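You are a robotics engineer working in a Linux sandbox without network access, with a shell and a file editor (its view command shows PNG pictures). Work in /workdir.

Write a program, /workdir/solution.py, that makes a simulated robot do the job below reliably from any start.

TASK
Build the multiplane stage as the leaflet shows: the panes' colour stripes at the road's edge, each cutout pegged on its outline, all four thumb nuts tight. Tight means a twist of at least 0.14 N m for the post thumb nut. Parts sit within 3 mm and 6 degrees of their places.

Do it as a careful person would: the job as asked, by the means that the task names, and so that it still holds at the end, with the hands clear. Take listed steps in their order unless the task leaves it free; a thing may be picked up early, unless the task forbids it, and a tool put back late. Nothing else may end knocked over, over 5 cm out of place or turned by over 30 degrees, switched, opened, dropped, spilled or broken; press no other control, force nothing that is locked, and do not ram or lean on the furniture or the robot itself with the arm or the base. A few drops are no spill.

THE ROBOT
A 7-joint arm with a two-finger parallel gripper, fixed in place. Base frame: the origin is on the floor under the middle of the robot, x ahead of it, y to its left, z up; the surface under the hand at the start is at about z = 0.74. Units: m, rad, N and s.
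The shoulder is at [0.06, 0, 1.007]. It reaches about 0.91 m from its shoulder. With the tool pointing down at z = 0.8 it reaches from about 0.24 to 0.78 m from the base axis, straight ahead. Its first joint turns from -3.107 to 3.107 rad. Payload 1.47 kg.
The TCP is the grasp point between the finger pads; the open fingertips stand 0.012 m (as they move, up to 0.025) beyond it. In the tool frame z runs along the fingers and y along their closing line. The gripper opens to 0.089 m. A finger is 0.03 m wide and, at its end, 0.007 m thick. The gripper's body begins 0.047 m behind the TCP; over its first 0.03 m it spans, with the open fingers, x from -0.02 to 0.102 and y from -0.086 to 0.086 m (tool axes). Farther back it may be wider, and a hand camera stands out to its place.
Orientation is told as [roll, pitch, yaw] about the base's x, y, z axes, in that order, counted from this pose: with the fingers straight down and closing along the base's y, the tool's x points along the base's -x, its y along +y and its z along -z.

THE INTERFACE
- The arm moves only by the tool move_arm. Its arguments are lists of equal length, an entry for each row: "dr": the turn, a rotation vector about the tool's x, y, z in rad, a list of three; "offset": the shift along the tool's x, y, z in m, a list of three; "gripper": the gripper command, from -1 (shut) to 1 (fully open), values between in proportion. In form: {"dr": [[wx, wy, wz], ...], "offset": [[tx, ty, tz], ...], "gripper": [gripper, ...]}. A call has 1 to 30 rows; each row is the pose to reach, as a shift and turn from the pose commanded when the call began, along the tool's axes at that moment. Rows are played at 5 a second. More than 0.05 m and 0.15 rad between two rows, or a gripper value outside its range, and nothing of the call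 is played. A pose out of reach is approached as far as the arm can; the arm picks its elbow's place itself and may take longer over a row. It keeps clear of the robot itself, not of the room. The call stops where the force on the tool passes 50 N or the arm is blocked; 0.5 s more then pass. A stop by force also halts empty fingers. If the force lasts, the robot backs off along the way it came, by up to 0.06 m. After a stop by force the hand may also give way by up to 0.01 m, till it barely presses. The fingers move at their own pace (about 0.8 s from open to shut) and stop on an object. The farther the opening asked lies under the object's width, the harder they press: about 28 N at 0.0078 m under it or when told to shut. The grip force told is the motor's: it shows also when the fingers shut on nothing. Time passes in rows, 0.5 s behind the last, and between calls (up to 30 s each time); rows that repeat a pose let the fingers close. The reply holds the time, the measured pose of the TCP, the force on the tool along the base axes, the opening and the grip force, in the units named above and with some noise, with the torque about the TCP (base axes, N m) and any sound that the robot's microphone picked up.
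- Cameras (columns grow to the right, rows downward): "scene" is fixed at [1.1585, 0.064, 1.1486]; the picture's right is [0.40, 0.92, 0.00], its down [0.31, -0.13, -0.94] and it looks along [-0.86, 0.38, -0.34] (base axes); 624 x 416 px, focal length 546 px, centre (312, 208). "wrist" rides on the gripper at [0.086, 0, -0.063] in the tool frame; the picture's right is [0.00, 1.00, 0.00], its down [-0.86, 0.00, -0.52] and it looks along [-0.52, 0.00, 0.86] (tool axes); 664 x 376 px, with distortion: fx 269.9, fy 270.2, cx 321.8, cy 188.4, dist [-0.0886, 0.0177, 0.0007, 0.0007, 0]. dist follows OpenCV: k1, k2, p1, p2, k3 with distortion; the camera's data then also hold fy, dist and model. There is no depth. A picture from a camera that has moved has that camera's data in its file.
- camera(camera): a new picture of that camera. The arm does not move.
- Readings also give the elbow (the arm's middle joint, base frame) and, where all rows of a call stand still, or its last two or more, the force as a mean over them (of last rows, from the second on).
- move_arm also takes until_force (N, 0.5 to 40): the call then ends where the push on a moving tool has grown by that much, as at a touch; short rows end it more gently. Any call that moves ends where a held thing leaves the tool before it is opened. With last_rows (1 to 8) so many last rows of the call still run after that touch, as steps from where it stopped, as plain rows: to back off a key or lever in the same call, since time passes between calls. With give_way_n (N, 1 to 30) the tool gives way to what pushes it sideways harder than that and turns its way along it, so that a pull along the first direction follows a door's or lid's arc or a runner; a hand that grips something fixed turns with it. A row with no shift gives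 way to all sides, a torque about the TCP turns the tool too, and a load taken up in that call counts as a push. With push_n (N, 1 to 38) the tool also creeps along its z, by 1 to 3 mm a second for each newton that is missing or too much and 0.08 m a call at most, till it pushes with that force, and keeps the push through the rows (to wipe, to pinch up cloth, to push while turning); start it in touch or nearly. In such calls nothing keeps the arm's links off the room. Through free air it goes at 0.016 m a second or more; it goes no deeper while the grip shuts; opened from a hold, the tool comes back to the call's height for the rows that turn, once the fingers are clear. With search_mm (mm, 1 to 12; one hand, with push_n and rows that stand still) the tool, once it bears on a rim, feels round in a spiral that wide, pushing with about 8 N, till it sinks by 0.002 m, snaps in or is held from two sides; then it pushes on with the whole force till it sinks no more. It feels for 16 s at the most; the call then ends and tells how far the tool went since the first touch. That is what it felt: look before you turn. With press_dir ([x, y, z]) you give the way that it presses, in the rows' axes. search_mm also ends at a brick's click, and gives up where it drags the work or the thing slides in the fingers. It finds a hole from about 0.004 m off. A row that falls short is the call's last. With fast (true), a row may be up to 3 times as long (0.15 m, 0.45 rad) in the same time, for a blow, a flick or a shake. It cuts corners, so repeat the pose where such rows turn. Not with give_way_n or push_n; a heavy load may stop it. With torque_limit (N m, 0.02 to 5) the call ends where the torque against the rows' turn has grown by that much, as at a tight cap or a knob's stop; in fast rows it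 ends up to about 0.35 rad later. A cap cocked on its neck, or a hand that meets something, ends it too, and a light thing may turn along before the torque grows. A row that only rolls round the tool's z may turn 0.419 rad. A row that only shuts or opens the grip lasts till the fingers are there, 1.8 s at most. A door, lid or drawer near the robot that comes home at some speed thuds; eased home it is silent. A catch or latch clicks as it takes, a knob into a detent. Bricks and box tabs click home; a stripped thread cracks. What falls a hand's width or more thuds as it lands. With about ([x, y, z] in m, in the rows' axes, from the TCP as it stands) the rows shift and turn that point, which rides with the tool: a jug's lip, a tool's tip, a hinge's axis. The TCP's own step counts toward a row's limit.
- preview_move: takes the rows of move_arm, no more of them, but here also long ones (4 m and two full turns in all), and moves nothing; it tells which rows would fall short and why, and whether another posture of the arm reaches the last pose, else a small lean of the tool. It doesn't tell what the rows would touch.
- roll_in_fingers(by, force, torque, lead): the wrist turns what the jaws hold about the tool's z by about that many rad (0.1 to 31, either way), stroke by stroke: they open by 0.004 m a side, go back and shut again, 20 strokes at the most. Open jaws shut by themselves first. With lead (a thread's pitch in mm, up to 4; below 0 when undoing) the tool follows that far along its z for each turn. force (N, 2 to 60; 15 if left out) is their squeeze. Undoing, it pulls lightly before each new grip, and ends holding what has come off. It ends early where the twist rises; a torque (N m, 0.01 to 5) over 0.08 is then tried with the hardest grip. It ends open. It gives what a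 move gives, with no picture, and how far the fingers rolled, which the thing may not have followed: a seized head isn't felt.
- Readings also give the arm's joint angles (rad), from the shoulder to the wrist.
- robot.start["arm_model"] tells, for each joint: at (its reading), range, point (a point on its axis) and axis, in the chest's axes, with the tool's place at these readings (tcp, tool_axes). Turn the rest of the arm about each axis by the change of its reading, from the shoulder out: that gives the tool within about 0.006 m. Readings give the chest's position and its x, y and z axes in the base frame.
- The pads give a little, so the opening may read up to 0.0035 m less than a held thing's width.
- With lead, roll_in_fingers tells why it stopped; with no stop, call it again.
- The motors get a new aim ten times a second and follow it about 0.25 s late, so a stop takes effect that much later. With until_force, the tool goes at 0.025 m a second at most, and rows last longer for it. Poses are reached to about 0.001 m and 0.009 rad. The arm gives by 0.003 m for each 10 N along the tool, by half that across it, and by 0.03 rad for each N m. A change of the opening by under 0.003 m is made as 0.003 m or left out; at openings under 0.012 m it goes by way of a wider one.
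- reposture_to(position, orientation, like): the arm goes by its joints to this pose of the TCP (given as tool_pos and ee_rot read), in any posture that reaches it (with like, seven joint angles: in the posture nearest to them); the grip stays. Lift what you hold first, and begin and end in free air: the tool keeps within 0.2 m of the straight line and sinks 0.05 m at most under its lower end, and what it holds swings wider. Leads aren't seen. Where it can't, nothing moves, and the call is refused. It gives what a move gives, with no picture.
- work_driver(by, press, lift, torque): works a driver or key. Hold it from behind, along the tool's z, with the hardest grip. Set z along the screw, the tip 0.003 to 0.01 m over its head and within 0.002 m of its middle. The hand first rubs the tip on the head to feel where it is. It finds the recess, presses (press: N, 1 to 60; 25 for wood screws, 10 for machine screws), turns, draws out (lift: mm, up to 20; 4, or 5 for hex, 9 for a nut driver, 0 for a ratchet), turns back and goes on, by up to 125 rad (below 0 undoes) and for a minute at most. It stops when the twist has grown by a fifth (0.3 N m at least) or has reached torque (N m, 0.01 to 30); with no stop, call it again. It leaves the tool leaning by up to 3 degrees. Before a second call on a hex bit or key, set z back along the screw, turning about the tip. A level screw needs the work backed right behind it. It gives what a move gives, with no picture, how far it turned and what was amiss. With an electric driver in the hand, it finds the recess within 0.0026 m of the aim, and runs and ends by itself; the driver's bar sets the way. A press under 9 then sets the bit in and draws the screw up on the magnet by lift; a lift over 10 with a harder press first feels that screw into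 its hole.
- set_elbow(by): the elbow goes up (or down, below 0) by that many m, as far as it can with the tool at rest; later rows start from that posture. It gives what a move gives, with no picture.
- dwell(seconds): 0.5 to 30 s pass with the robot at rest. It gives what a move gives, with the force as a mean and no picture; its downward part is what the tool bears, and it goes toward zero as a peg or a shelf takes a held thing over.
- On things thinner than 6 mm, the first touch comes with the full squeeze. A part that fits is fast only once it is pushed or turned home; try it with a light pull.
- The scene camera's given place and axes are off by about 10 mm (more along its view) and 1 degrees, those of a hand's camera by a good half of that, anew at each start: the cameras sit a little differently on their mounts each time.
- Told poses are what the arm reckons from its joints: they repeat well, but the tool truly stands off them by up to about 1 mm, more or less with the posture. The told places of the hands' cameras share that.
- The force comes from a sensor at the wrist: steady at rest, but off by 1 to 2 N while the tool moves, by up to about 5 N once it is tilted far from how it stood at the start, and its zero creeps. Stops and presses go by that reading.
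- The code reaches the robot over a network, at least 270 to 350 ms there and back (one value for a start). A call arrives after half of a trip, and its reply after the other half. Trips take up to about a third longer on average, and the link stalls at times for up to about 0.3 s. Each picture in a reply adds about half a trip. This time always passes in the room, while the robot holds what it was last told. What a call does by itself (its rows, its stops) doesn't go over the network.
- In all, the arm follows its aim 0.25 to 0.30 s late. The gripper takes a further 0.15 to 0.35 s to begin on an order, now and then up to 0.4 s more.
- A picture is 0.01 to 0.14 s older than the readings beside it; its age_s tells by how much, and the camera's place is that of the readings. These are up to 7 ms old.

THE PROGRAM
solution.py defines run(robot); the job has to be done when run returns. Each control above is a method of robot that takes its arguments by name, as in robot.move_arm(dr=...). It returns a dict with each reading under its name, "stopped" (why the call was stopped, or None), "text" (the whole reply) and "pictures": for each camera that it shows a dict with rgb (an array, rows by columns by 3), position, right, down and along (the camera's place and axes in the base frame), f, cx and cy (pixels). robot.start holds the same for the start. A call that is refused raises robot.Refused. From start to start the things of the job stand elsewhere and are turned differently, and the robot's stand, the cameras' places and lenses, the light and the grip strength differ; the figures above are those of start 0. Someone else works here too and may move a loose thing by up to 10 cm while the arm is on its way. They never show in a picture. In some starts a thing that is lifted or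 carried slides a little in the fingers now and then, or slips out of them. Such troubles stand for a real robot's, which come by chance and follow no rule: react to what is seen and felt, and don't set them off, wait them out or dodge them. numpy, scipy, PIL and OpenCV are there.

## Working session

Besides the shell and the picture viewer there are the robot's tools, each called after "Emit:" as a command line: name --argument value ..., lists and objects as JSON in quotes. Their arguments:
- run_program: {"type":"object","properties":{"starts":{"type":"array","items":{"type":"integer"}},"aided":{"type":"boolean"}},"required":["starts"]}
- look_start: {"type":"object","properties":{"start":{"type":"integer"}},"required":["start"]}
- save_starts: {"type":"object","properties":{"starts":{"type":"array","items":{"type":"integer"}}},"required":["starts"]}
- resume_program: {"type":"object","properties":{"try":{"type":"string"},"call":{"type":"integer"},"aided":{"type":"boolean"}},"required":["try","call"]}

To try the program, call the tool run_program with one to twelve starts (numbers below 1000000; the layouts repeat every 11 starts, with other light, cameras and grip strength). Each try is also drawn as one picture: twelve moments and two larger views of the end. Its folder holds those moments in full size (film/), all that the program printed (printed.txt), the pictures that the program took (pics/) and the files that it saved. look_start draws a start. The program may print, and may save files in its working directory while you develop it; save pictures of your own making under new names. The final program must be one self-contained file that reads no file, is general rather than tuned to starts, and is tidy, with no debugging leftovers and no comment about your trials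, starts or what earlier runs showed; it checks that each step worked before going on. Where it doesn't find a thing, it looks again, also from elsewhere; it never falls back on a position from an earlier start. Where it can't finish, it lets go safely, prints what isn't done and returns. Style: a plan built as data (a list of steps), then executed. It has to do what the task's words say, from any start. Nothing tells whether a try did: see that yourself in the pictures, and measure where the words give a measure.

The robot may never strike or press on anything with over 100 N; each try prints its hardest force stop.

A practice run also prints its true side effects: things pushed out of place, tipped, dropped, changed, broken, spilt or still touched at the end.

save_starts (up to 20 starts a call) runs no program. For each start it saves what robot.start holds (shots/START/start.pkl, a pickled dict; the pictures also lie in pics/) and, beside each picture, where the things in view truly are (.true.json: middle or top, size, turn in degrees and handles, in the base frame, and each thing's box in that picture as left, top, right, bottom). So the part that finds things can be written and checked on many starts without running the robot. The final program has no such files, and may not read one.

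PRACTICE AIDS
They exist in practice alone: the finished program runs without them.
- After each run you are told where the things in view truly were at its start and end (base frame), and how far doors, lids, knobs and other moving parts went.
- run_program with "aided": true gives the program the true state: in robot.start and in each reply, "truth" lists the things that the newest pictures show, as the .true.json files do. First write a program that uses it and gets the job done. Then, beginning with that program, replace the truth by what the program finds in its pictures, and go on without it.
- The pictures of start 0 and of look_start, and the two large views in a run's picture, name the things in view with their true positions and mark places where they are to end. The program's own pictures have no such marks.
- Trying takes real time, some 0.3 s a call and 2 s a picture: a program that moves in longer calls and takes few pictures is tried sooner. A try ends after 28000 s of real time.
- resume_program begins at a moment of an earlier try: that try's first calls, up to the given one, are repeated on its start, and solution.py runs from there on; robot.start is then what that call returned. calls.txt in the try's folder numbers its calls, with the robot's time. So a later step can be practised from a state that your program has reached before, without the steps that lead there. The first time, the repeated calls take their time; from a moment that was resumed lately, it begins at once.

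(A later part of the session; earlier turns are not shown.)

```bash
cd /workdir; cat src/70_build.py
```

```text
# ---------------------------------------------------------------- building

HOVER = 3 * MM
SNUG, TIGHT, TWIST = 0.12, 0.14, 0.22
PITCH, FREE_TURN, SWEEP, SWING, TWISTS = 1.0 * MM, 30.0, 0.031, 2.3, 14
ATTEMPTS, FETCHES = 10, 7


def guide_points(shape):
    """The holes or pegs by which a part finds its seat."""
    if shape.kind == "cutout":
        return np.c_[shape.pegs * MM, np.full(2, -shape.height)]
    xs, ys = {"pane": (POST_X, POST_Y), "riser": (0, POST_Y), "nut": (0, 0)}[shape.kind]
    return np.array([(x * MM, y * MM, -shape.height) for x in (-xs, xs) for y in (-ys, ys)])


def probes(shape):
    """Offsets from its seat at which to offer a part, till it goes in."""
    turns = [flat(0, 0, 0, turn * DEG) for turn in (12, -12, 24, -24) if shape.hides_pegs]
    return [np.eye(4)] * 2 + turns + [flat(*xy, 0) for xy in circle(0, 0, 1.4 * MM, count=6)[[0, 3, 1, 4, 2, 5]]]


def is_in_seat(shape, T, seat):
    """Whether a part at T sits in a seat; a nut may still be on its way down the thread."""
    error, folds = difference(T, seat), 0 if shape.hides_pegs else shape.folds
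    if shape.kind == "nut":
        return np.hypot(*error[:2]) < 2.7 * MM and -2 * MM < error[2] < 9 * MM and tilt_of(T) < 0.2
    return np.linalg.norm(error[:3]) < 2.7 * MM and tilt_of(T) < 4 * DEG and abs(wrap(folds * (yaw_of(T) - yaw_of(seat)))) <= folds * 5 * DEG


def twist_reached(stop):
    """The twist at which the rolling of a nut ended, from the reason given."""
    figure = re.search(r"about ([\d.]+) N m", stop)
    return float(figure[1]) if figure else TWIST * ("rose to the torque" in stop)


class Builder(Scout):
    """Carries out the steps of the plan."""

    def __init__(self, robot):
        super().__init__(robot)
        self.remaining, self.grip, self.turned = list(PLAN), None, 0.0
        self.mishaps = (Trouble, robot.Refused, ValueError, IndexError)

    # ---- taking and letting go

    def reach_for(self, part, grip):
        """Brings the open fingers round a part, looking at it twice on the way in; returns the grip as it then is."""
        arm, name, views = self.arm, part.shape.name, []
        arm.width = min(FULL_OPENING, grip.opening)
        self.travel(self.aloft(nudged(grip.tool, STANDOFF * grip.way_in + 0.05 * grip.lift), grip.lift))
        for standoff in (STANDOFF, 0.025):
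            views.append(arm.look())
            self.refit(part, views)
            before, grip = grip.tool, grip_for(grip.way, part.T)
            turn = np.linalg.norm(difference(grip.tool, before)[3:])
            if turn > 0.8 or Site(self.world, part, part.T, UNDER_WAY).taking(grip) == np.inf:
                raise Rethink(f"the {name} lies otherwise than it seemed")
            self.go(nudged(grip.tool, standoff * grip.way_in), step=0.025)
        if arm.slide(grip.tool[:3, 3] - arm.aim[:3, 3], 4, 4 * MM):
            short = (arm.T[:3, 3] - grip.tool[:3, 3]) @ grip.way_in
            log("approach stopped", short * 1000)
            self.go(nudged(arm.aim, (MM if short < 1.5 * MM else STANDOFF) * grip.way_in), step=0.02)
            if short >= 1.5 * MM:
                self.lose(part, "has something in the way of the fingers")
        return grip

    def take(self, part, grip):
        """Picks a part up and sees how it sits in the fingers."""
        arm = self.arm
        log("TAKE", part.shape.name, inv(self.world.stage) @ part.T, grip)
        self.world.failures.append((part.T[:3, 3], grip.way))
        grip = self.reach_for(part, grip)
        miss = inv(arm.T) @ grip.tool
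        arm.set_opening(0)
        log("gripped", arm.opening, grip.width, difference(miss, np.eye(4)) * 1000)
        if not -4.5 * MM < arm.opening - grip.width < 3 * MM:
            arm.set_opening(min(FULL_OPENING, max(grip.opening, arm.opening + 4 * MM)))
            self.go(nudged(arm.aim, STANDOFF * grip.way_in), step=0.02)
            self.lose(part, "was not gripped as meant")
        self.gripped = [nudged(miss @ hold, (0, -miss[1, 3], 0)) for hold in grip.holds]
        self.held, self.hold, self.grip = part, self.gripped[0], grip
        self.go(raised(arm.aim, 6 * MM), step=3 * MM)
        self.rise(grip.lift)
        self.refit_hold(arm.look(), askew=bool(grip.way.skew or grip.way.roll))

    def let_go(self):
        """Opens the fingers a little and draws them away upwards."""
        arm, part = self.arm, self.held
        part.T = arm.T @ self.hold
        arm.set_opening(min(FULL_OPENING, arm.opening + MM + RELEASE_GAP))
        self.held = None
        self.go(nudged(arm.aim, 0.02 * upward(arm.aim)), step=5 * MM)
        self.rise()

    def lower(self, by, force, step):
        """Lowers the load till it bears on something; tells whether it does."""
        arm = self.arm
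        bottom = arm.aim[2, 3] - by
        while arm.aim[2, 3] > bottom + 0.5 * MM:
            before = arm.T[2, 3]
            stopped = arm.slide((0, 0, bottom - arm.aim[2, 3]), force, step)
            log("lower", stopped, (arm.T[2, 3] - bottom) * 1000, np.array(arm.reading["ft_force"]), arm.reading["ft_torque"])
            self.check_load(stopped and "left the tool" in arm.reading["text"])
            if not stopped or before - arm.T[2, 3] < 0.5 * MM:
                return stopped
        return False

    def put_down(self, T, insist=False):
        """Sets the load down at a pose on the table. Unless it insists, it keeps hold where the load meets something too soon."""
        arm = self.arm
        log("PUT DOWN", inv(self.world.stage) @ T)
        self.travel(drawn_in(raised(T, 0.035) @ inv(self.hold), MM))
        self.refit_hold(arm.look())
        self.go(drawn_in(raised(T, 0.03) @ inv(self.hold), MM), step=0.01)
        self.lower(0.022, 3, 5 * MM) or self.lower(0.013, 2, 1.5 * MM)
        height = (arm.T @ self.hold)[2, 3] - T[2, 3]
        log("put down at", height * 1000)
        if insist or height < 7 * MM + self.held.shape.radius / 8:
            self.go(raised(arm.aim, 0.5 * MM))
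            self.let_go()

    def put_back(self):
        """Sets the load down with the hand where it took it."""
        self.put_down(self.grip.tool @ self.hold, insist=True)

    # ---- moving a part to where it can be taken better

    def outlook(self, part):
        """The step in which a part will be built in, and the world as it will be by then."""
        index = [step.part for step in self.remaining].index(part.shape.name)
        return self.remaining[index], self.world.after(self.remaining[:index])

    def fetch(self, part):
        """Moves a part to a place from which it can be taken to its seat, or turns it nearer to face up."""
        grip = choose_grip(self.world, part)[1]
        if not grip:
            return self.make_room(part)
        place = choose_rest(self.world, part, grip, grip.holds[0], *self.outlook(part))
        if place is None:
            self.world.failures.append((part.T[:3, 3], grip.way))
            raise Rethink(f"there's no place to set the {part.shape.name} down")
        self.take(part, grip)
        self.set_aside(place)

    def set_aside(self, place=None):
        """Sets the load down at the place, or at another, or else where it was; then sees how it has come to lie."""
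        world, part = self.world, self.held
        for _ in range(3):
            if place is None or Site(world, part, place, UNDER_WAY).lowering(place @ inv(self.hold), self.grip.width, 0) == np.inf:
                place = choose_rest(world, part, self.grip, self.hold, *self.outlook(part))
            if place is None:
                break
            with suppress(Rethink):
                self.put_down(place)
            if not self.held:
                return self.review(part)
            world.block(place, part.shape)
            place = None
        self.put_back()
        self.review(part)

    def review(self, part):
        """Sees how a part that was just let go has come to lie. A disc that was let go tipped and
        stands level has its pegs across the axis that it was tipped about."""
        shape, released = part.shape, resting(part.shape, part.T)
        fit = self.inspect(shape, landed(shape, released), part)
        if not fit:
            self.lose(part, "isn't where it was set down")
        part.T = self.world.settled(shape, fit.T)
        if shape.hides_pegs:
            stands_level = tilt_of(part.T) < 0.2 and abs(tilt_of(released) - DISC_TIP) < 0.1
            if stands_level:
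                part.T = flat(*part.T[:3, 3], yaw_of(released) + np.pi / 2)
            part.pegs_known = stands_level or 0.2 < tilt_of(part.T) < FALLEN

    def make_room(self, part):
        """Moves away the nearest of the loose things that hem a part in."""
        near, part.needs_room = cKDTree(part.points), True
        gaps = {other: near.query(other.points)[0].min() for other in self.world.loose if other is not part and other.shape.kind != "pane"}
        for other in sorted(gaps, key=gaps.get):
            if gaps[other] < NEIGHBOURHOOD and choose_grip(self.world, other)[1]:
                return self.fetch(other)
        self.lose(part, "can't be gripped where it lies")

    def clear_the_way(self):
        """Fetches the parts for later steps that lie on others, or that the growing stage would keep the hand from."""
        world = self.world
        for part in world.loose:
            step, later = self.outlook(part)
            if step is not self.remaining[0] and part.shape.kind != "pane":
                hemmed_in = np.linalg.norm(part.T[:2, 3] - world.stage[:2, 3]) < 0.2 and not choose_grip(later, part, step, limit=EASY)[1]
                if (hemmed_in or world.is_perched(part)) and choose_grip(world, part)[1]:
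                    self.fetch(part)

    # ---- seating

    def support(self, step, view):
        """The stage's frame as the step's part finds it: a cutout goes by the pane that it stands on."""
        self.follow_stage(view)
        if SHAPES[step.part].kind != "cutout":
            return self.world.stage
        pane = [part for part in self.world.built if part.shape.kind == "pane"][-1]
        over = [part for part in self.world.built if part.seat[2, 3] > pane.seat[2, 3]]
        fit = fit_edges(pane.shape.edges, pane.T, [self.masked(view, over)], (MM, MM, 0.3 * MM, 0.002, 0.002, 0.01), (4, 3, 2, 2))
        log("pane", fit.score, difference(fit.T, pane.T) * 1000)
        return raised(fit.T, -pane.seat[2, 3])

    def insert(self, step):
        """Lowers the load into its seat, feeling round for it if need be; returns the seat."""
        arm, part, world = self.arm, self.held, self.world
        shape, entry, width = part.shape, entry_of(step), arm.opening
        site = Site(world, part, world.stage @ seat_of(step), UNDER_WAY)
        cost, yaw = site.seating(self.hold, width, entry)
        if cost == np.inf:
            raise Rethink(f"the {shape.name} can't be seated as it is held")
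        seat = seat_of(step) @ flat(0, 0, 0, yaw)
        log("INSERT", step, cost)
        self.travel(raised(world.stage @ seat, entry + 0.012) @ inv(self.hold))
        for probe in probes(shape):
            view = arm.look()
            self.refit_hold(view)
            goal = self.support(step, view) @ seat @ probe
            if Site(world, part, goal, UNDER_WAY).lowering(goal @ inv(self.hold), width, entry) == np.inf:
                log("probe skipped")
                continue
            hover = raised(goal, entry + HOVER) @ inv(self.hold)
            self.go(hover, step=0.01)
            error = arm.settle(hover, apply(self.hold, guide_points(shape)), 0.5 * MM if shape.kind == "nut" else 0.7 * MM, 4)
            log("settled", error * 1000)
            if self.press_home(shape, goal, entry):
                return seat
            self.go(raised(hover, 3 * MM), step=0.01)
        raise Trouble(f"the {shape.name} would not go into its seat")

    def press_home(self, shape, goal, entry):
        """Lowers the load from just over its entry; tells whether it got down to the goal."""
        def height():
            return (self.arm.T @ self.hold)[2, 3] - goal[2, 3]

        if shape.kind == "nut":
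            self.lower(HOVER + 7 * MM, 2, MM)
            log("nut at", height() * 1000)
            return self.start_thread()
        self.lower(HOVER + 7 * MM, 1.5 if shape.kind == "pane" else 2, MM)
        log("entered", (height() - entry) * 1000)
        if height() > entry - 2.5 * MM:
            return False
        if height() > 7 * MM:
            self.lower(height() - 4 * MM, 5, 4 * MM)
        if height() > -0.5 * MM:
            self.lower(height() + 2.5 * MM, 4, 1.5 * MM)
        log("home", difference(self.arm.T @ self.hold, goal) * 1000)
        return height() < 2.2 * MM

    # ---- screwing

    def start_thread(self):
        """Gives the nut in the fingers a first turn on its post; tells whether a light pull then finds it fast."""
        arm = self.arm
        self.turned = arm.roll_to(SWING, PITCH, torque_limit=SNUG)
        top = arm.aim[2, 3] + 5 * MM
        fast = all(arm.slide((0, 0, top - arm.aim[2, 3]), 3, MM) for _ in range(2))
        log("pulled", self.turned, fast, (arm.T[2, 3] - top) * 1000 + 5, np.array(arm.reading["ft_force"]))
        return fast

    def regrip(self, tips, angle):
        """Takes a nut on its post anew, with the last joint at the angle; tells whether the fingers have it."""
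        arm, width = self.arm, 2 * NUT_RADIUS * MM
        arm.set_opening(width + 8 * MM)
        self.go(raised(arm.aim, 2 * MM))
        arm.roll_to(angle)
        tool = tips @ flat(0, 0, -tip_reach(width), yaw_of(inv(tips) @ arm.T))
        self.go(raised(tool, 2 * MM), tool, step=0.01)
        arm.set_opening(0)
        state("shut", arm, tips)  # dev
        return abs(arm.opening - width) < 4 * MM

    def screw_down(self, nut, seat):
        """Runs a nut down its post with long strokes and then tightens it. The fingers sweep all round, so
        their tips stay over what stands near the post. Where that leaves them little of the nut, a twist
        counts only if it is reached while that thing is in the gap between them, and can't have caused it."""
        arm, axes = self.arm, self.arm.aim[:3, :3]
        around = self.world.obstacles(seat[:3, 3], nut)
        distance = np.linalg.norm(around[:, :2] - seat[:2, 3], axis=1)
        neighbour = around[np.argmax(np.where((distance > 8 * MM) & (distance < SWEEP), around[:, 2] - 0.05 * distance, 0))]
        floor, deepest = neighbour[2] + SWEEP * np.sin(tilt_of(arm.aim)), seat[2, 3] - 7 * MM

        def tips(clearance):
            return pose((*seat[:2, 3], max(floor + clearance, deepest)), axes)

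        log("SCREW", (nut.T[2, 3] - seat[2, 3]) * 1000, (floor - seat[2, 3]) * 1000, tilt_of(arm.aim) / DEG)
        while self.turned < FREE_TURN and self.regrip(tips(2.6 * MM), -SWING):
            self.turned += arm.roll_to(SWING, PITCH, torque_limit=SNUG)
            state("rolled %.1f" % self.turned, arm, tips(2.6 * MM))  # dev
            if arm.reading["stopped"]:
                break
        x, y, _ = (neighbour - seat[:3, 3]) @ arm.T[:3, :3]
        crowded = neighbour[2] > deepest
        start = (arm.roll + np.arctan2(y, x) + SWING) % np.pi - SWING if crowded else -1.0
        clearances = [1.4 * MM, 0.9 * MM, 0.4 * MM]
        for _ in range(TWISTS):
            while clearances and not self.regrip(tips(clearances[0]), start):
                clearances.pop(0)
            if not clearances:
                break
            start_read = arm.roll
            reply = arm.adopt(arm.robot.roll_in_fingers(by=3, force=15, torque=TWIST, lead=PITCH / MM))
            arm.width = arm.opening
            state("tightened %.1f" % reply["fingers rolled"], arm, tips(clearances[0]))  # dev
            if twist_reached(reply["stopped"] or "") >= 1.2 * TIGHT and not (crowded and abs(arm.roll - start_read) > 0.45):
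                return
        arm.set_opening(2 * NUT_RADIUS * MM + 8 * MM)
        self.lose(nut, "doesn't get tight")

    def check_seat(self, part, seat):
        """Draws the hand away, and counts the part as built in if it is seen in its seat."""
        world, shape = self.world, part.shape
        self.rise()
        view = self.masked(self.arm.look(), [other for other in world.built if other.seat[2, 3] >= seat[2, 3] - MM])
        fit = sighting(shape, world.stage @ seat, [view], (1.5 * MM, 1.5 * MM, 0.7 * MM, 0.01, 0.01, 0.04), (5, 4, 3, 2, 2))
        log("seated?", shape.name, fit.merit, fit.score, difference(inv(world.stage) @ fit.T, seat) * 1000)
        if fit.merit < DOUBTFUL and fit.score < CLEAR or not is_in_seat(shape, fit.T, world.stage @ seat):
            self.lose(part, "isn't seen in its seat")
        self.build_in(part, fit.T, seat)

    def build_in(self, part, T, seat):
        seen = inv(self.world.stage) @ T
        part.seat = flat(*seen[:2, 3], seat[2, 3], yaw_of(seen))
        self.world.move_stage(self.world.stage)

    def finish(self, part, step):
        """Ends a step whose part was found in its seat: a nut there is never lifted, only tightened."""
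        world = self.world
        log("FINISH", step)
        if part.shape.kind != "nut":
            return self.build_in(part, part.T, seat_of(step))
        grip = choose_grip(world, part, step)[1]
        if not grip:
            raise Trouble("the thumb nut on its post can't be reached")
        self.arm.width = grip.width + 0.012
        self.travel(raised(grip.tool, 0.03))
        self.follow_stage(self.arm.look())
        seat = world.stage @ seat_of(step)
        self.go(nudged(grip.tool, (*(seat[:2, 3] - part.T[:2, 3]), 0.01)), step=0.01)
        self.screw_down(part, seat)
        self.check_seat(part, seat_of(step))

    def bring(self, part, grip, step):
        """Takes a part to its seat and leaves it there; a nut is tightened."""
        arm = self.arm
        self.take(part, grip)
        seat = self.insert(step)
        if part.shape.kind == "nut":
            part.T, self.held = arm.T @ self.hold, None
            self.screw_down(part, self.world.stage @ seat)
        else:
            self.let_go()
        self.check_seat(part, seat)

    # ---- steps

    def install(self, step):
        """Brings a part to its seat, by way of better places and postures if need be."""
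        world = self.world
        for fetched in range(FETCHES):
            parts = [part for part in world.loose if part.shape.name == step.part]
            if not parts:
                raise Trouble(f"no {step.part} was found")
            for part in parts:
                if is_in_seat(part.shape, part.T, world.stage @ seat_of(step)):
                    return self.finish(part, step)
            parts = [part for part in parts if world.is_perched(part)] or parts
            (cost, grip), part = min(((choose_grip(world, part, step, limit=12), part) for part in parts), key=lambda choice: choice[0][0])
            log("STEP", step, cost)
            if grip and part.pegs_known and (cost < EASY or fetched or not choose_grip(world, part, limit=cost - 4)[1]):
                return self.bring(part, grip, step)
            self.fetch(part)
        raise Trouble(f"the {step.part} can't be taken to its seat")

    def carry_out(self, step):
        """Does a step. After any trouble it frees the hand, takes stock and tries again."""
        trouble, self.turned = None, 0.0
        for _ in range(ATTEMPTS):
            try:
                if self.held:
                    self.set_aside()
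                if trouble and not isinstance(trouble, Rethink):
                    self.rise()
                    self.arm.width = FULL_OPENING
                    self.survey()
                if trouble or len(self.remaining) == len(PLAN):
                    self.clear_the_way()
                self.install(step)
                return self.remaining.pop(0)
            except self.mishaps as new:
                trouble = new
                log("TROUBLE", new)
        raise trouble

    def withdraw(self):
        """Sets down what is still held and takes the hand clear."""
        try:
            if self.held:
                self.put_back()
            self.rise()
            self.arm.width = FULL_OPENING
            self.go(drawn_in(raised(self.arm.aim, 0.06)))
        except self.mishaps as trouble:
            print(f"The hand could not be taken clear: {trouble}.")


def run(robot):
    builder = Builder(robot)
    dev_start(builder)  # dev
    try:
        builder.first_survey()
        for step in PLAN:
            builder.carry_out(step)
        print("The stage is built and its four nuts are tight.")
    except builder.mishaps as trouble:
        print(f"Stopped, because {trouble}. Not done: {', '.join(step.part for step in builder.remaining)}.")
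    builder.withdraw()
    dev_end(builder)  # dev
```

```bash
cd /workdir; sed -n 28,42p tmp/m1_3/log.txt | cut -c1-200; cat src/30_arm.py src/40_world.py
```

```text
  52 p0 hold 0.8 [0.0 0.0 -0.0 0.0 -0.0 0.0] slid 0.8 [0.0 0.0 -0.0 0.0 -0.0 0.0]
  52 p0 PUT DOWN <30.6 -161.5 2.6 y-30.0 t0.0>
  52 p0 MOCK DROP thumb nut <76.3 -80.0 2.6 y37.8 t0.0>
  55 p0 off aim [0.0 -0.0 0.0 0.0 -0.0 -285.9] 
  55 p0 TROUBLE the thumb nut slipped out of the fingers
  71 p0 relocate [0.8, 0.8] [0.0 0.0 0.0 0.0 0.0 0.0]
  71 p0 found thumb nut 0.716 <76.3 -80.0 2.6 y37.8 t0.0>
  91 p0 INSPECT thumb nut 0.716 0.8 0 <76.3 -80.0 2.6 y37.8 t0.0>
  91 p0 missing []
  91 p0 TAKE thumb nut <116.8 -38.0 2.8 y2.4 t0.0> g0,0/105 f1 l0 d10
  91 p0 MOCK HIT base
  96 p0 refit thumb nut 0.716 0.8 0.8 [0.0 0.0 0.0 0.0 0.0 0.0] tilt 0
  98 p0 refit thumb nut 0.716 0.8 0.8 [0.0 0.0 0.0 0.0 0.0 0.0] tilt 0
 103 p0 gripped 0.0188 0.0203 [-0.0 -0.0 -0.0 0.0 0.0 0.0]
 107 p0 hold 0.8 [0.0 -0.0 -0.0 -0.0 0.0 -0.0] slid 0.8 [0.0 -0.0 -0.0 -0.0 0.0 -0.0]


# ---------------------------------------------------------------- the arm

FINGERS_DOWN = np.diag([-1.0, 1.0, -1.0])
MOUNT = pose((0.086, 0, -0.063), [[0, -0.8558, -0.5173], [1, 0, 0], [0, -0.5173, 0.8558]])
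SHOULDER = np.array([0.06, 0.0, 1.007])
UPPER_ARM, FOREARM, FOREARM_DROOP, WRIST_OFFSET, HAND_LENGTH = 0.2976, 0.3511, 12.8 * DEG, 0.076, 0.2467
FULL_OPENING, FINGER_WIDTH = 0.089, 0.030
# A finger's thickness between two distances from its tip, and the corners of the gripper's parts, in mm.
FINGER_PROFILE = np.array([(7, 0, 5), (10, 5, 10), (14, 10, 24), (18, 24, 36), (22, 36, 45), (28, 45, 52),
                           (40, 52, 59), (53, 59, 110)]) * MM
BODY_BOXES = np.array([((-22, -53, -80), (22, 53, -46)), ((-32, -53, -100), (32, 53, -62)),
                       ((-58, -20, -125), (0, 20, -80)), ((-42, -53, -290), (42, 53, -100)),
                       ((66, -20, -100), (112, 20, -50)), ((30, -8, -145), (95, 8, -75))]) * MM
FELL_SHORT = "the arm fell short"


class Trouble(Exception):
    """A step did not come off."""


class Rethink(Trouble):
    """A step has to be planned anew, though nothing has been touched."""


def tool_axes(yaw, lean=0.0, roll=0.0):
    """Fingers down at this yaw, leaning towards the camera's side, and rolled towards one finger."""
    return Rotation.from_euler("yxz", (lean, roll, yaw)).as_matrix() @ FINGERS_DOWN


def tool_yaw(T):
    return yaw_of(T[:3, :3] @ FINGERS_DOWN)


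def bearing(point):
    return np.arctan2(point[1] - SHOULDER[1], point[0] - SHOULDER[0])


def tip_reach(opening):
    """How far the fingertips stand beyond the TCP."""
    return np.sqrt(0.056 ** 2 - ((opening - 0.017) / 2) ** 2) - 0.0313


def wrist_pose(T):
    """The reach to spare for a tool pose, and about where the last joint then stands."""
    flange = T[:3, 3] - HAND_LENGTH * T[:3, 2] - SHOULDER
    outward = unit(flange - (flange @ T[:3, 2]) * T[:3, 2])
    spare = UPPER_ARM + FOREARM - np.linalg.norm(flange - WRIST_OFFSET * outward)
    return spare, np.arctan2(-outward @ T[:3, 1], outward @ T[:3, 0])


def wrist_swing(T):
    """About how far the forearm has to roll for a tool pose, with the elbow up."""
    flange = T[:3, 3] - HAND_LENGTH * T[:3, 2] - SHOULDER
    wrist = flange - WRIST_OFFSET * unit(flange - (flange @ T[:3, 2]) * T[:3, 2])
    span, ahead = np.linalg.norm(wrist), unit(wrist * (1, 1, 0))
    pitch = (np.arcsin(wrist[2] / span) - FOREARM_DROOP
             - np.arccos(np.clip((span ** 2 + FOREARM ** 2 - UPPER_ARM ** 2) / (2 * span * FOREARM), -1, 1)))
    return abs(np.arctan2(T[:3, 2] @ np.cross(UP, ahead), T[:3, 2] @ (np.sin(pitch) * ahead - np.cos(pitch) * UP)))


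def can_reach(T, spare=0.004, twist=2.5):
    left, angle = wrist_pose(T)
    return left >= spare and abs(angle) <= twist


def drawn_in(T, spare=0.006):
    """The pose, shifted towards the robot as far as is needed to reach it."""
    for _ in range(4):
        missing = spare - wrist_pose(T)[0]
        if missing > 0:
            towards = unit((T[:3, 3] - HAND_LENGTH * T[:3, 2] - SHOULDER) * (1, 1, 0))
            T = nudged(T, -missing * towards)
    return T


def unwound_yaw(T):
    """The tool's yaw, counted so that it changes evenly within the range of the last joint."""
    middle = bearing(T[:3, 3] - HAND_LENGTH * T[:3, 2]) - np.pi
    return middle + wrap(tool_yaw(T) - middle)


def finger_boxes(opening):
    """The fingers as boxes in the tool's frame."""
    thickness, start, end = FINGER_PROFILE.T
    tip, inner, half = tip_reach(opening), np.full(len(start), opening / 2), np.full(len(start), FINGER_WIDTH / 2)
    outer = np.minimum(inner + thickness, 0.087)
    return np.vstack([np.stack([np.c_[-half, low, tip - end], np.c_[half, high, tip - start]], 1)
                      for low, high in ((inner, outer), (-outer, -inner))])


def hand_boxes(opening):
    return np.vstack([finger_boxes(opening), BODY_BOXES])


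def upward(T):
    """The way up within the plane of the pads."""
    return unit(UP - T[2, 1] * T[:3, 1])


def lowest(T, boxes):
    """The height of the lowest corner of boxes that ride with the pose."""
    return T[2, 3] + (boxes * T[2, :3]).min(1).sum(1).min()


def overlook(point, yaw, lean, distance):
    """A tool pose whose camera sees the point from this far, clear of the fingers."""
    for yaw, lean in [(yaw, lean)] + [(bearing(point) - np.pi, more * DEG) for more in (20, 30, 40, 50)]:
        axes = tool_axes(yaw, lean)
        T = pose(point - axes @ apply(MOUNT, distance * unit((0, -0.17, 1))), axes)
        if can_reach(T, spare=-0.03):
            break
    return drawn_in(T)


def between(A, B, pivot=(0, 0, 0), step=0.04, turn=0.13):
    """Tool poses from A to B. The pivot, a point that rides with the tool, goes straight."""
    yaw_a, yaw_b = unwound_yaw(A), unwound_yaw(B)
    lean_a, lean_b = (flat(0, 0, 0, -yaw)[:3, :3] @ T[:3, :3] for yaw, T in ((yaw_a, A), (yaw_b, B)))
    tilt, start, end = rotvec(lean_a.T @ lean_b), apply(A, pivot), apply(B, pivot)
    angle = np.hypot(yaw_b - yaw_a, np.linalg.norm(tilt))
    count = int(max(1, np.ceil((np.linalg.norm(end - start) + angle * np.linalg.norm(pivot)) / step),
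                    np.ceil(angle / turn)))
    poses = []
    for share in np.arange(1, count) / count:
        axes = flat(0, 0, 0, yaw_a + share * (yaw_b - yaw_a))[:3, :3] @ lean_a @ pose(turn=share * tilt)[:3, :3]
        poses.append(pose(start + share * (end - start) - axes @ pivot, axes))
    return poses + [B]


class Arm:
    """Moves by poses in the base frame, and keeps track of the pose last commanded."""

    def __init__(self, robot):
        self.robot, self.reading = robot, robot.start
        self.eye, self.gain, self.bias = np.eye(4), 1.0, np.zeros(6)
        self.width, self.mount_readings = FULL_OPENING, []
        self.first_view = self.look()
        self.aim = self.T

    @property
    def told(self):
        return pose(self.reading["tool_pos"], Rotation.from_euler("xyz", self.reading["ee_rot"]).as_matrix() @ FINGERS_DOWN)

    @property
    def T(self):
        return nudged(self.told, self.bias[:3], self.bias[3:])

    @property
    def opening(self):
        return self.reading["opening"]

    @property
    def roll(self):
        return self.reading["joint angles"][6]

    def told_mount(self, view):
        """The camera's told pose on the tool. It may lie off along the view, which shows apart from
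        the readings' own offset as the hand is turned."""
        self.mount_readings.append((view.told[:3, 2], difference(view.told @ inv(MOUNT), self.told)[:3]))
        along, off = np.transpose(self.mount_readings[:20], (1, 0, 2))
        weights = along - 0.98 * along.mean(0)
        return MOUNT @ flat(0, 0, np.sum(weights * off) / np.sum(weights * along))

    def view_of(self, picture):
        view = View(picture, self.eye)
        view.image, view.tool = view.image * self.gain, view.told @ inv(self.told_mount(view))
        self.bias = difference(view.tool, self.told)
        return view.hidden_by(view.tool, np.vstack([finger_boxes(self.opening + MM), BODY_BOXES[:1]]))

    def look(self):
        return self.view_of(self.robot.camera(camera="wrist")["pictures"]["wrist"])

    def adopt(self, reply):
        """Takes over the reply of a call that moved the tool by itself."""
        self.reading = reply
        self.aim = self.T
        return reply

    def play(self, poses, **options):
        """One call that plays the poses as rows."""
        rows = [inv(self.aim) @ T for T in poses]
        grip = float(np.clip(2 * self.width / FULL_OPENING - 1, -1, 1))
        self.reading = self.robot.move_arm(dr=[rotvec(row).tolist() for row in rows],
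                                           offset=[row[:3, 3].tolist() for row in rows],
                                           gripper=[grip] * len(rows), **options)
        start, self.aim = self.aim, poses[-1]
        way = self.aim[:3, 3] - start[:3, 3]
        if self.reading["stopped"]:
            self.aim = nudged(start, unit(way) * (unit(way) @ (self.T[:3, 3] - start[:3, 3])))
        error = difference(self.T, self.aim)
        if np.linalg.norm(error[:3]) > 4 * MM or np.linalg.norm(error[3:]) > 0.025:
            log("off aim", error * 1000, self.reading["text"][-420:-120])
            self.aim = self.T
            return self.reading["stopped"] or (FELL_SHORT if "out of reach" in self.reading["text"] else None)
        if not options and np.linalg.norm(way) > 0.03:
            self.aim = nudged(self.aim, 0.2 * error[:3], 0.2 * error[3:])
        return self.reading["stopped"]

    def follow(self, poses, **options):
        """Goes through closely spaced poses; returns why it was stopped, or None."""
        while poses:
            poses = between(self.aim, poses[0], step=0.049, turn=0.148) + poses[1:]
            stop = self.play(poses[:24], **options)
            if stop:
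                return stop
            poses = poses[24:]
        return None

    def roll_to(self, angle, lead=0.0, **options):
        """Rolls the hand till its last joint stands at about the angle, going ahead by the lead for
        each turn; returns how far it rolled."""
        start, joint = self.T, self.roll
        turns = np.linspace(0, angle - joint, int(abs(angle - joint) / 0.4) + 2)[1:]
        self.play([self.aim @ flat(0, 0, lead * turn / (2 * np.pi), turn) for turn in turns], **options)
        return self.roll - joint + wrap(yaw_of(inv(start) @ self.T) - self.roll + joint)

    def straighten(self):
        """Brings the elbow back over the line to the hand if it has drifted aside. The hand has to be in free air."""
        q, T = self.reading["joint angles"], self.T
        heading = bearing(T[:3, 3] - HAND_LENGTH * T[:3, 2])
        if max(abs(q[0] - heading), abs(q[2])) > 0.7:
            like = [float(angle) for angle in (heading, q[1] * np.cos(q[2]), 0, q[3], 0, q[5], wrist_pose(T)[1])]
            self.move(drawn_in(raised(self.aim, 0.03)))
            try:
                self.adopt(self.robot.reposture_to(position=self.reading["tool_pos"], orientation=self.reading["ee_rot"], like=like))
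            except self.robot.Refused:
                self.adopt(self.robot.set_elbow(by=0.2))
            log("straightened", q, self.reading["joint angles"], self.reading["stopped"])

    def move(self, *goals, pivot=(0, 0, 0), step=0.04, **options):
        """Goes through the goals in straight lines, drawing in what lies out of reach between them."""
        poses = [self.aim]
        for goal in goals:
            leg = between(poses[-1], goal, pivot, step)
            for T in [drawn_in(T, 0.002) for T in leg[:-1]] + [goal]:
                poses += between(poses[-1], T, step=0.049, turn=0.148)
        return self.follow(poses[1:], **options)

    def slide(self, shift, force, step):
        """Shifts the tool slowly; tells whether it met something on the way."""
        count = int(np.ceil(np.linalg.norm(shift) / step))
        poses = [nudged(self.aim, np.asarray(shift) * k / count) for k in range(1, count + 1)]
        return self.follow(poses, until_force=force) is not None

    def set_opening(self, width):
        self.width = width
        self.follow([self.aim] * 2)

    def wait(self):
        self.reading = self.robot.dwell(seconds=0.5)

    def settle(self, goal, points, tolerance=0.45 * MM, tries=6):
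        """Brings the points, which ride with the tool, sideways onto their places for the goal pose.
        The joints stick over short ways, so each correction is run up to from above."""
        for _ in range(tries):
            error = np.linalg.norm((apply(self.T, points) - apply(goal, points))[:, :2], axis=1).max()
            if error < tolerance and abs(self.T[2, 3] - goal[2, 3]) < 1.5 * MM:
                break
            miss, offset = difference(goal, self.T), difference(self.aim, self.T)
            aim = nudged(self.aim, miss[:3] - 0.4 * offset[:3], miss[3:] - 0.4 * offset[3:])
            self.move(nudged(aim, (0, 0, 3 * MM), (0, 0, 0.012)), aim)
        return error


# ---------------------------------------------------------------- what stands where

STAGE_Z = MAT_Z + PLATE_THICKNESS * MM
BLOCK_HEIGHT = 8 * MM
LEAFLET_FOOT, LEAFLET_LEAN = 0.115, 62 * DEG
ROOM, LEAST_ROOM = 6 * MM, 1.5 * MM


class Part:
    """A part of the kit. `seat` is its place on the stage once it is built in."""

    def __init__(self, shape, T, seat=None):
        self.shape, self.T, self.seat = shape, T, seat
        self.pegs_known, self.needs_room = not shape.hides_pegs, False

    @property
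    def points(self):
        return apply(self.T, self.shape.body)


class World:
    """The stage, the parts and the ground, as they were last seen; where which grips have failed, and
    where a close look has lately shown that a part is not."""

    def __init__(self, stage):
        self.stage, self.parts, self.failures, self.refuted = stage, [], [], deque(maxlen=9)
        self.ground, self.mat = np.zeros((0, 3)), None

    @property
    def built(self):
        return [part for part in self.parts if part.seat is not None]

    @property
    def loose(self):
        return [part for part in self.parts if part.seat is None]

    @property
    def missing(self):
        return Counter(SHAPES[step.part] for step in PLAN) - Counter(part.shape for part in self.parts)

    @property
    def clear_height(self):
        """The height at which the hand and its load pass over everything."""
        return max([STAGE_Z + POST_HEIGHT * MM] + [apply(part.T, part.shape.hull)[:, 2].max() for part in self.loose]) + 0.03

    def besides(self, part):
        return [other for other in self.parts if other is not part]

    def move_stage(self, stage):
        self.stage = stage
        for part in self.built:
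            part.T = stage @ part.seat

    def chart_ground(self, search):
        """Maps the table, the mat, and the wooden blocks on which panes and cutouts wait."""
        chart = search.chart(MAT_Z)
        green = ndimage.binary_opening(chart.layer("mat") > 100, iterations=3)
        labels = ndimage.label(green)[0]
        cells = np.argwhere(green & (np.bincount(labels.ravel())[labels] > 800))[:, ::-1]
        if len(cells) < 5000:
            raise Trouble("the mat was not found")
        outline = np.rint(cv2.boxPoints(cv2.minAreaRect(cells.astype(np.float32)))).astype(np.int32)
        mat = cv2.fillConvexPoly(np.zeros(green.shape, np.uint8), outline, 1) > 0
        xy = chart.points[..., :2]
        solid = [part.points[:, :2] for part in self.parts if part.shape.kind != "pane"]
        covered = cKDTree(np.vstack(solid + [apply(self.stage, SHAPES["base"].body)[:, :2]])).query(xy)[0] < 5 * MM
        wood = search.chart(MAT_Z + BLOCK_HEIGHT).layer("wood") > 80
        blocks = ndimage.binary_opening(wood & ndimage.binary_erosion(mat, iterations=4) & ~covered, np.ones((2, 2)))
        self.ground = np.dstack([xy, np.where(mat, MAT_Z, TABLE_Z) + blocks * BLOCK_HEIGHT]).reshape(-1, 3)
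        self.mat = cKDTree(xy[ndimage.binary_erosion(mat, iterations=2)])

    def on_mat(self, points):
        return self.mat.query(points[:, :2], distance_upper_bound=CELL)[0] < CELL

    def block(self, T, shape):
        """Notes that something stands where the shape would lie at this pose."""
        self.ground = np.vstack([self.ground, apply(raised(T, 0.01), shape.body)])

    def grounds(self, shape, anywhere):
        """The heights of what a loose part is likely to lie on, or may lie on at all."""
        grounds = [MAT_Z + BLOCK_HEIGHT] if shape.kind == "pane" else [MAT_Z + MM, TABLE_Z + MM]
        if anywhere:
            grounds += [MAT_Z + 0.013, MAT_Z + 0.03] + sorted({part.T[2, 3].round(2) for part in self.built})[-3:]
            grounds += [self.stage[2, 3] + POST_HEIGHT * MM] * (shape.kind != "cutout")
        return grounds

    def height_of(self, shape, T):
        """How far a shape at this pose is over the mat or the table."""
        points = apply(T, shape.body)
        return (points[:, 2] - np.where(self.on_mat(points), MAT_Z, TABLE_Z)).min()

    def settled(self, shape, T):
        """A fitted pose without its noise, and not sunk into the ground."""
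        T = resting(shape, T)
        return raised(T, np.clip(-self.height_of(shape, T), 0, 2 * MM))

    def could_lie(self, shape, T, others):
        """Whether a part could lie at this pose among the others: not sunk, not afloat, and not in the leaflet."""
        height, leeway = self.height_of(shape, T), 5 * MM if shape.kind == "cutout" else 2 * shape.radius
        if height < -6 * MM or self.intrusion(T, shape.bounds) > leeway or overlaps(shape, T, others):
            return False
        if height < BLOCK_HEIGHT + 5 * MM:
            return True
        things = np.vstack([apply(self.stage, SHAPES["base"].body)] + [part.points for part in others])
        return gap_to(T, shape.bounds + [[-3 * MM], [3 * MM]], things) < ROOM

    def is_perched(self, part):
        """Whether a part lies on the stage's base or on another part."""
        points = part.points
        under = np.vstack([apply(self.stage, SHAPES["base"].body)] + [other.points for other in self.besides(part)])
        under = under[under[:, 2] < points[:, 2].mean()]
        return np.mean(cKDTree(under[:, :2]).query(points[:, :2])[0] < 2.5 * MM) > 0.1

    def after(self, steps):
        """The world as it will be when these steps are done."""
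        world, names = copy.copy(self), [step.part for step in steps]
        world.parts = self.built + [part for part in self.loose
                                    if names.count(part.shape.name) < sum(other.shape is part.shape for other in self.loose)]
        for step in steps:
            world.parts.append(Part(SHAPES[step.part], self.stage @ seat_of(step), seat_of(step)))
        return world

    def intrusion(self, T, boxes=BODY_BOXES):
        """How far boxes that ride with the pose reach into the room where the leaflet may lean."""
        wall = self.stage @ pose((0, LEAFLET_FOOT, 0), (LEAFLET_LEAN, 0, 0))
        return max(0.0, -lowest(inv(wall) @ T, boxes))

    def obstacles(self, near, without=None):
        """Points on all that stands about a place."""
        points = [self.ground[np.abs(self.ground[:, :2] - near[:2]).max(1) < 0.15],
                  apply(self.stage, SHAPES["base"].body)] + [part.points for part in self.besides(without)]
        points = np.vstack(points)
        return points[np.linalg.norm(points[:, :2] - near[:2], axis=1) < 0.36]


def gap_to(T, boxes, points):
    """How near boxes that ride with the pose come to the points, up to ROOM."""
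    local = apply(inv(T), points[points[:, 2] > lowest(T, boxes) - ROOM])
    local = local[((local > boxes[:, 0].min(0) - ROOM) & (local < boxes[:, 1].max(0) + ROOM)).all(1), None]
    outside = np.maximum(boxes[:, 0] - local, local - boxes[:, 1])
    return np.linalg.norm(np.maximum(outside, 0), axis=2).min(initial=ROOM)


def hand_gap(poses, opening, points, under):
    """How near the hand comes to the points at any of the poses. What stays so far under the fingers doesn't count for them."""
    fingers, gap = finger_boxes(opening), ROOM
    for T in poses:
        gap = min(gap, gap_to(T, fingers, points[points[:, 2] > lowest(T, fingers) - under]), gap_to(T, BODY_BOXES, points))
        if gap == 0:
            break
    return gap
```

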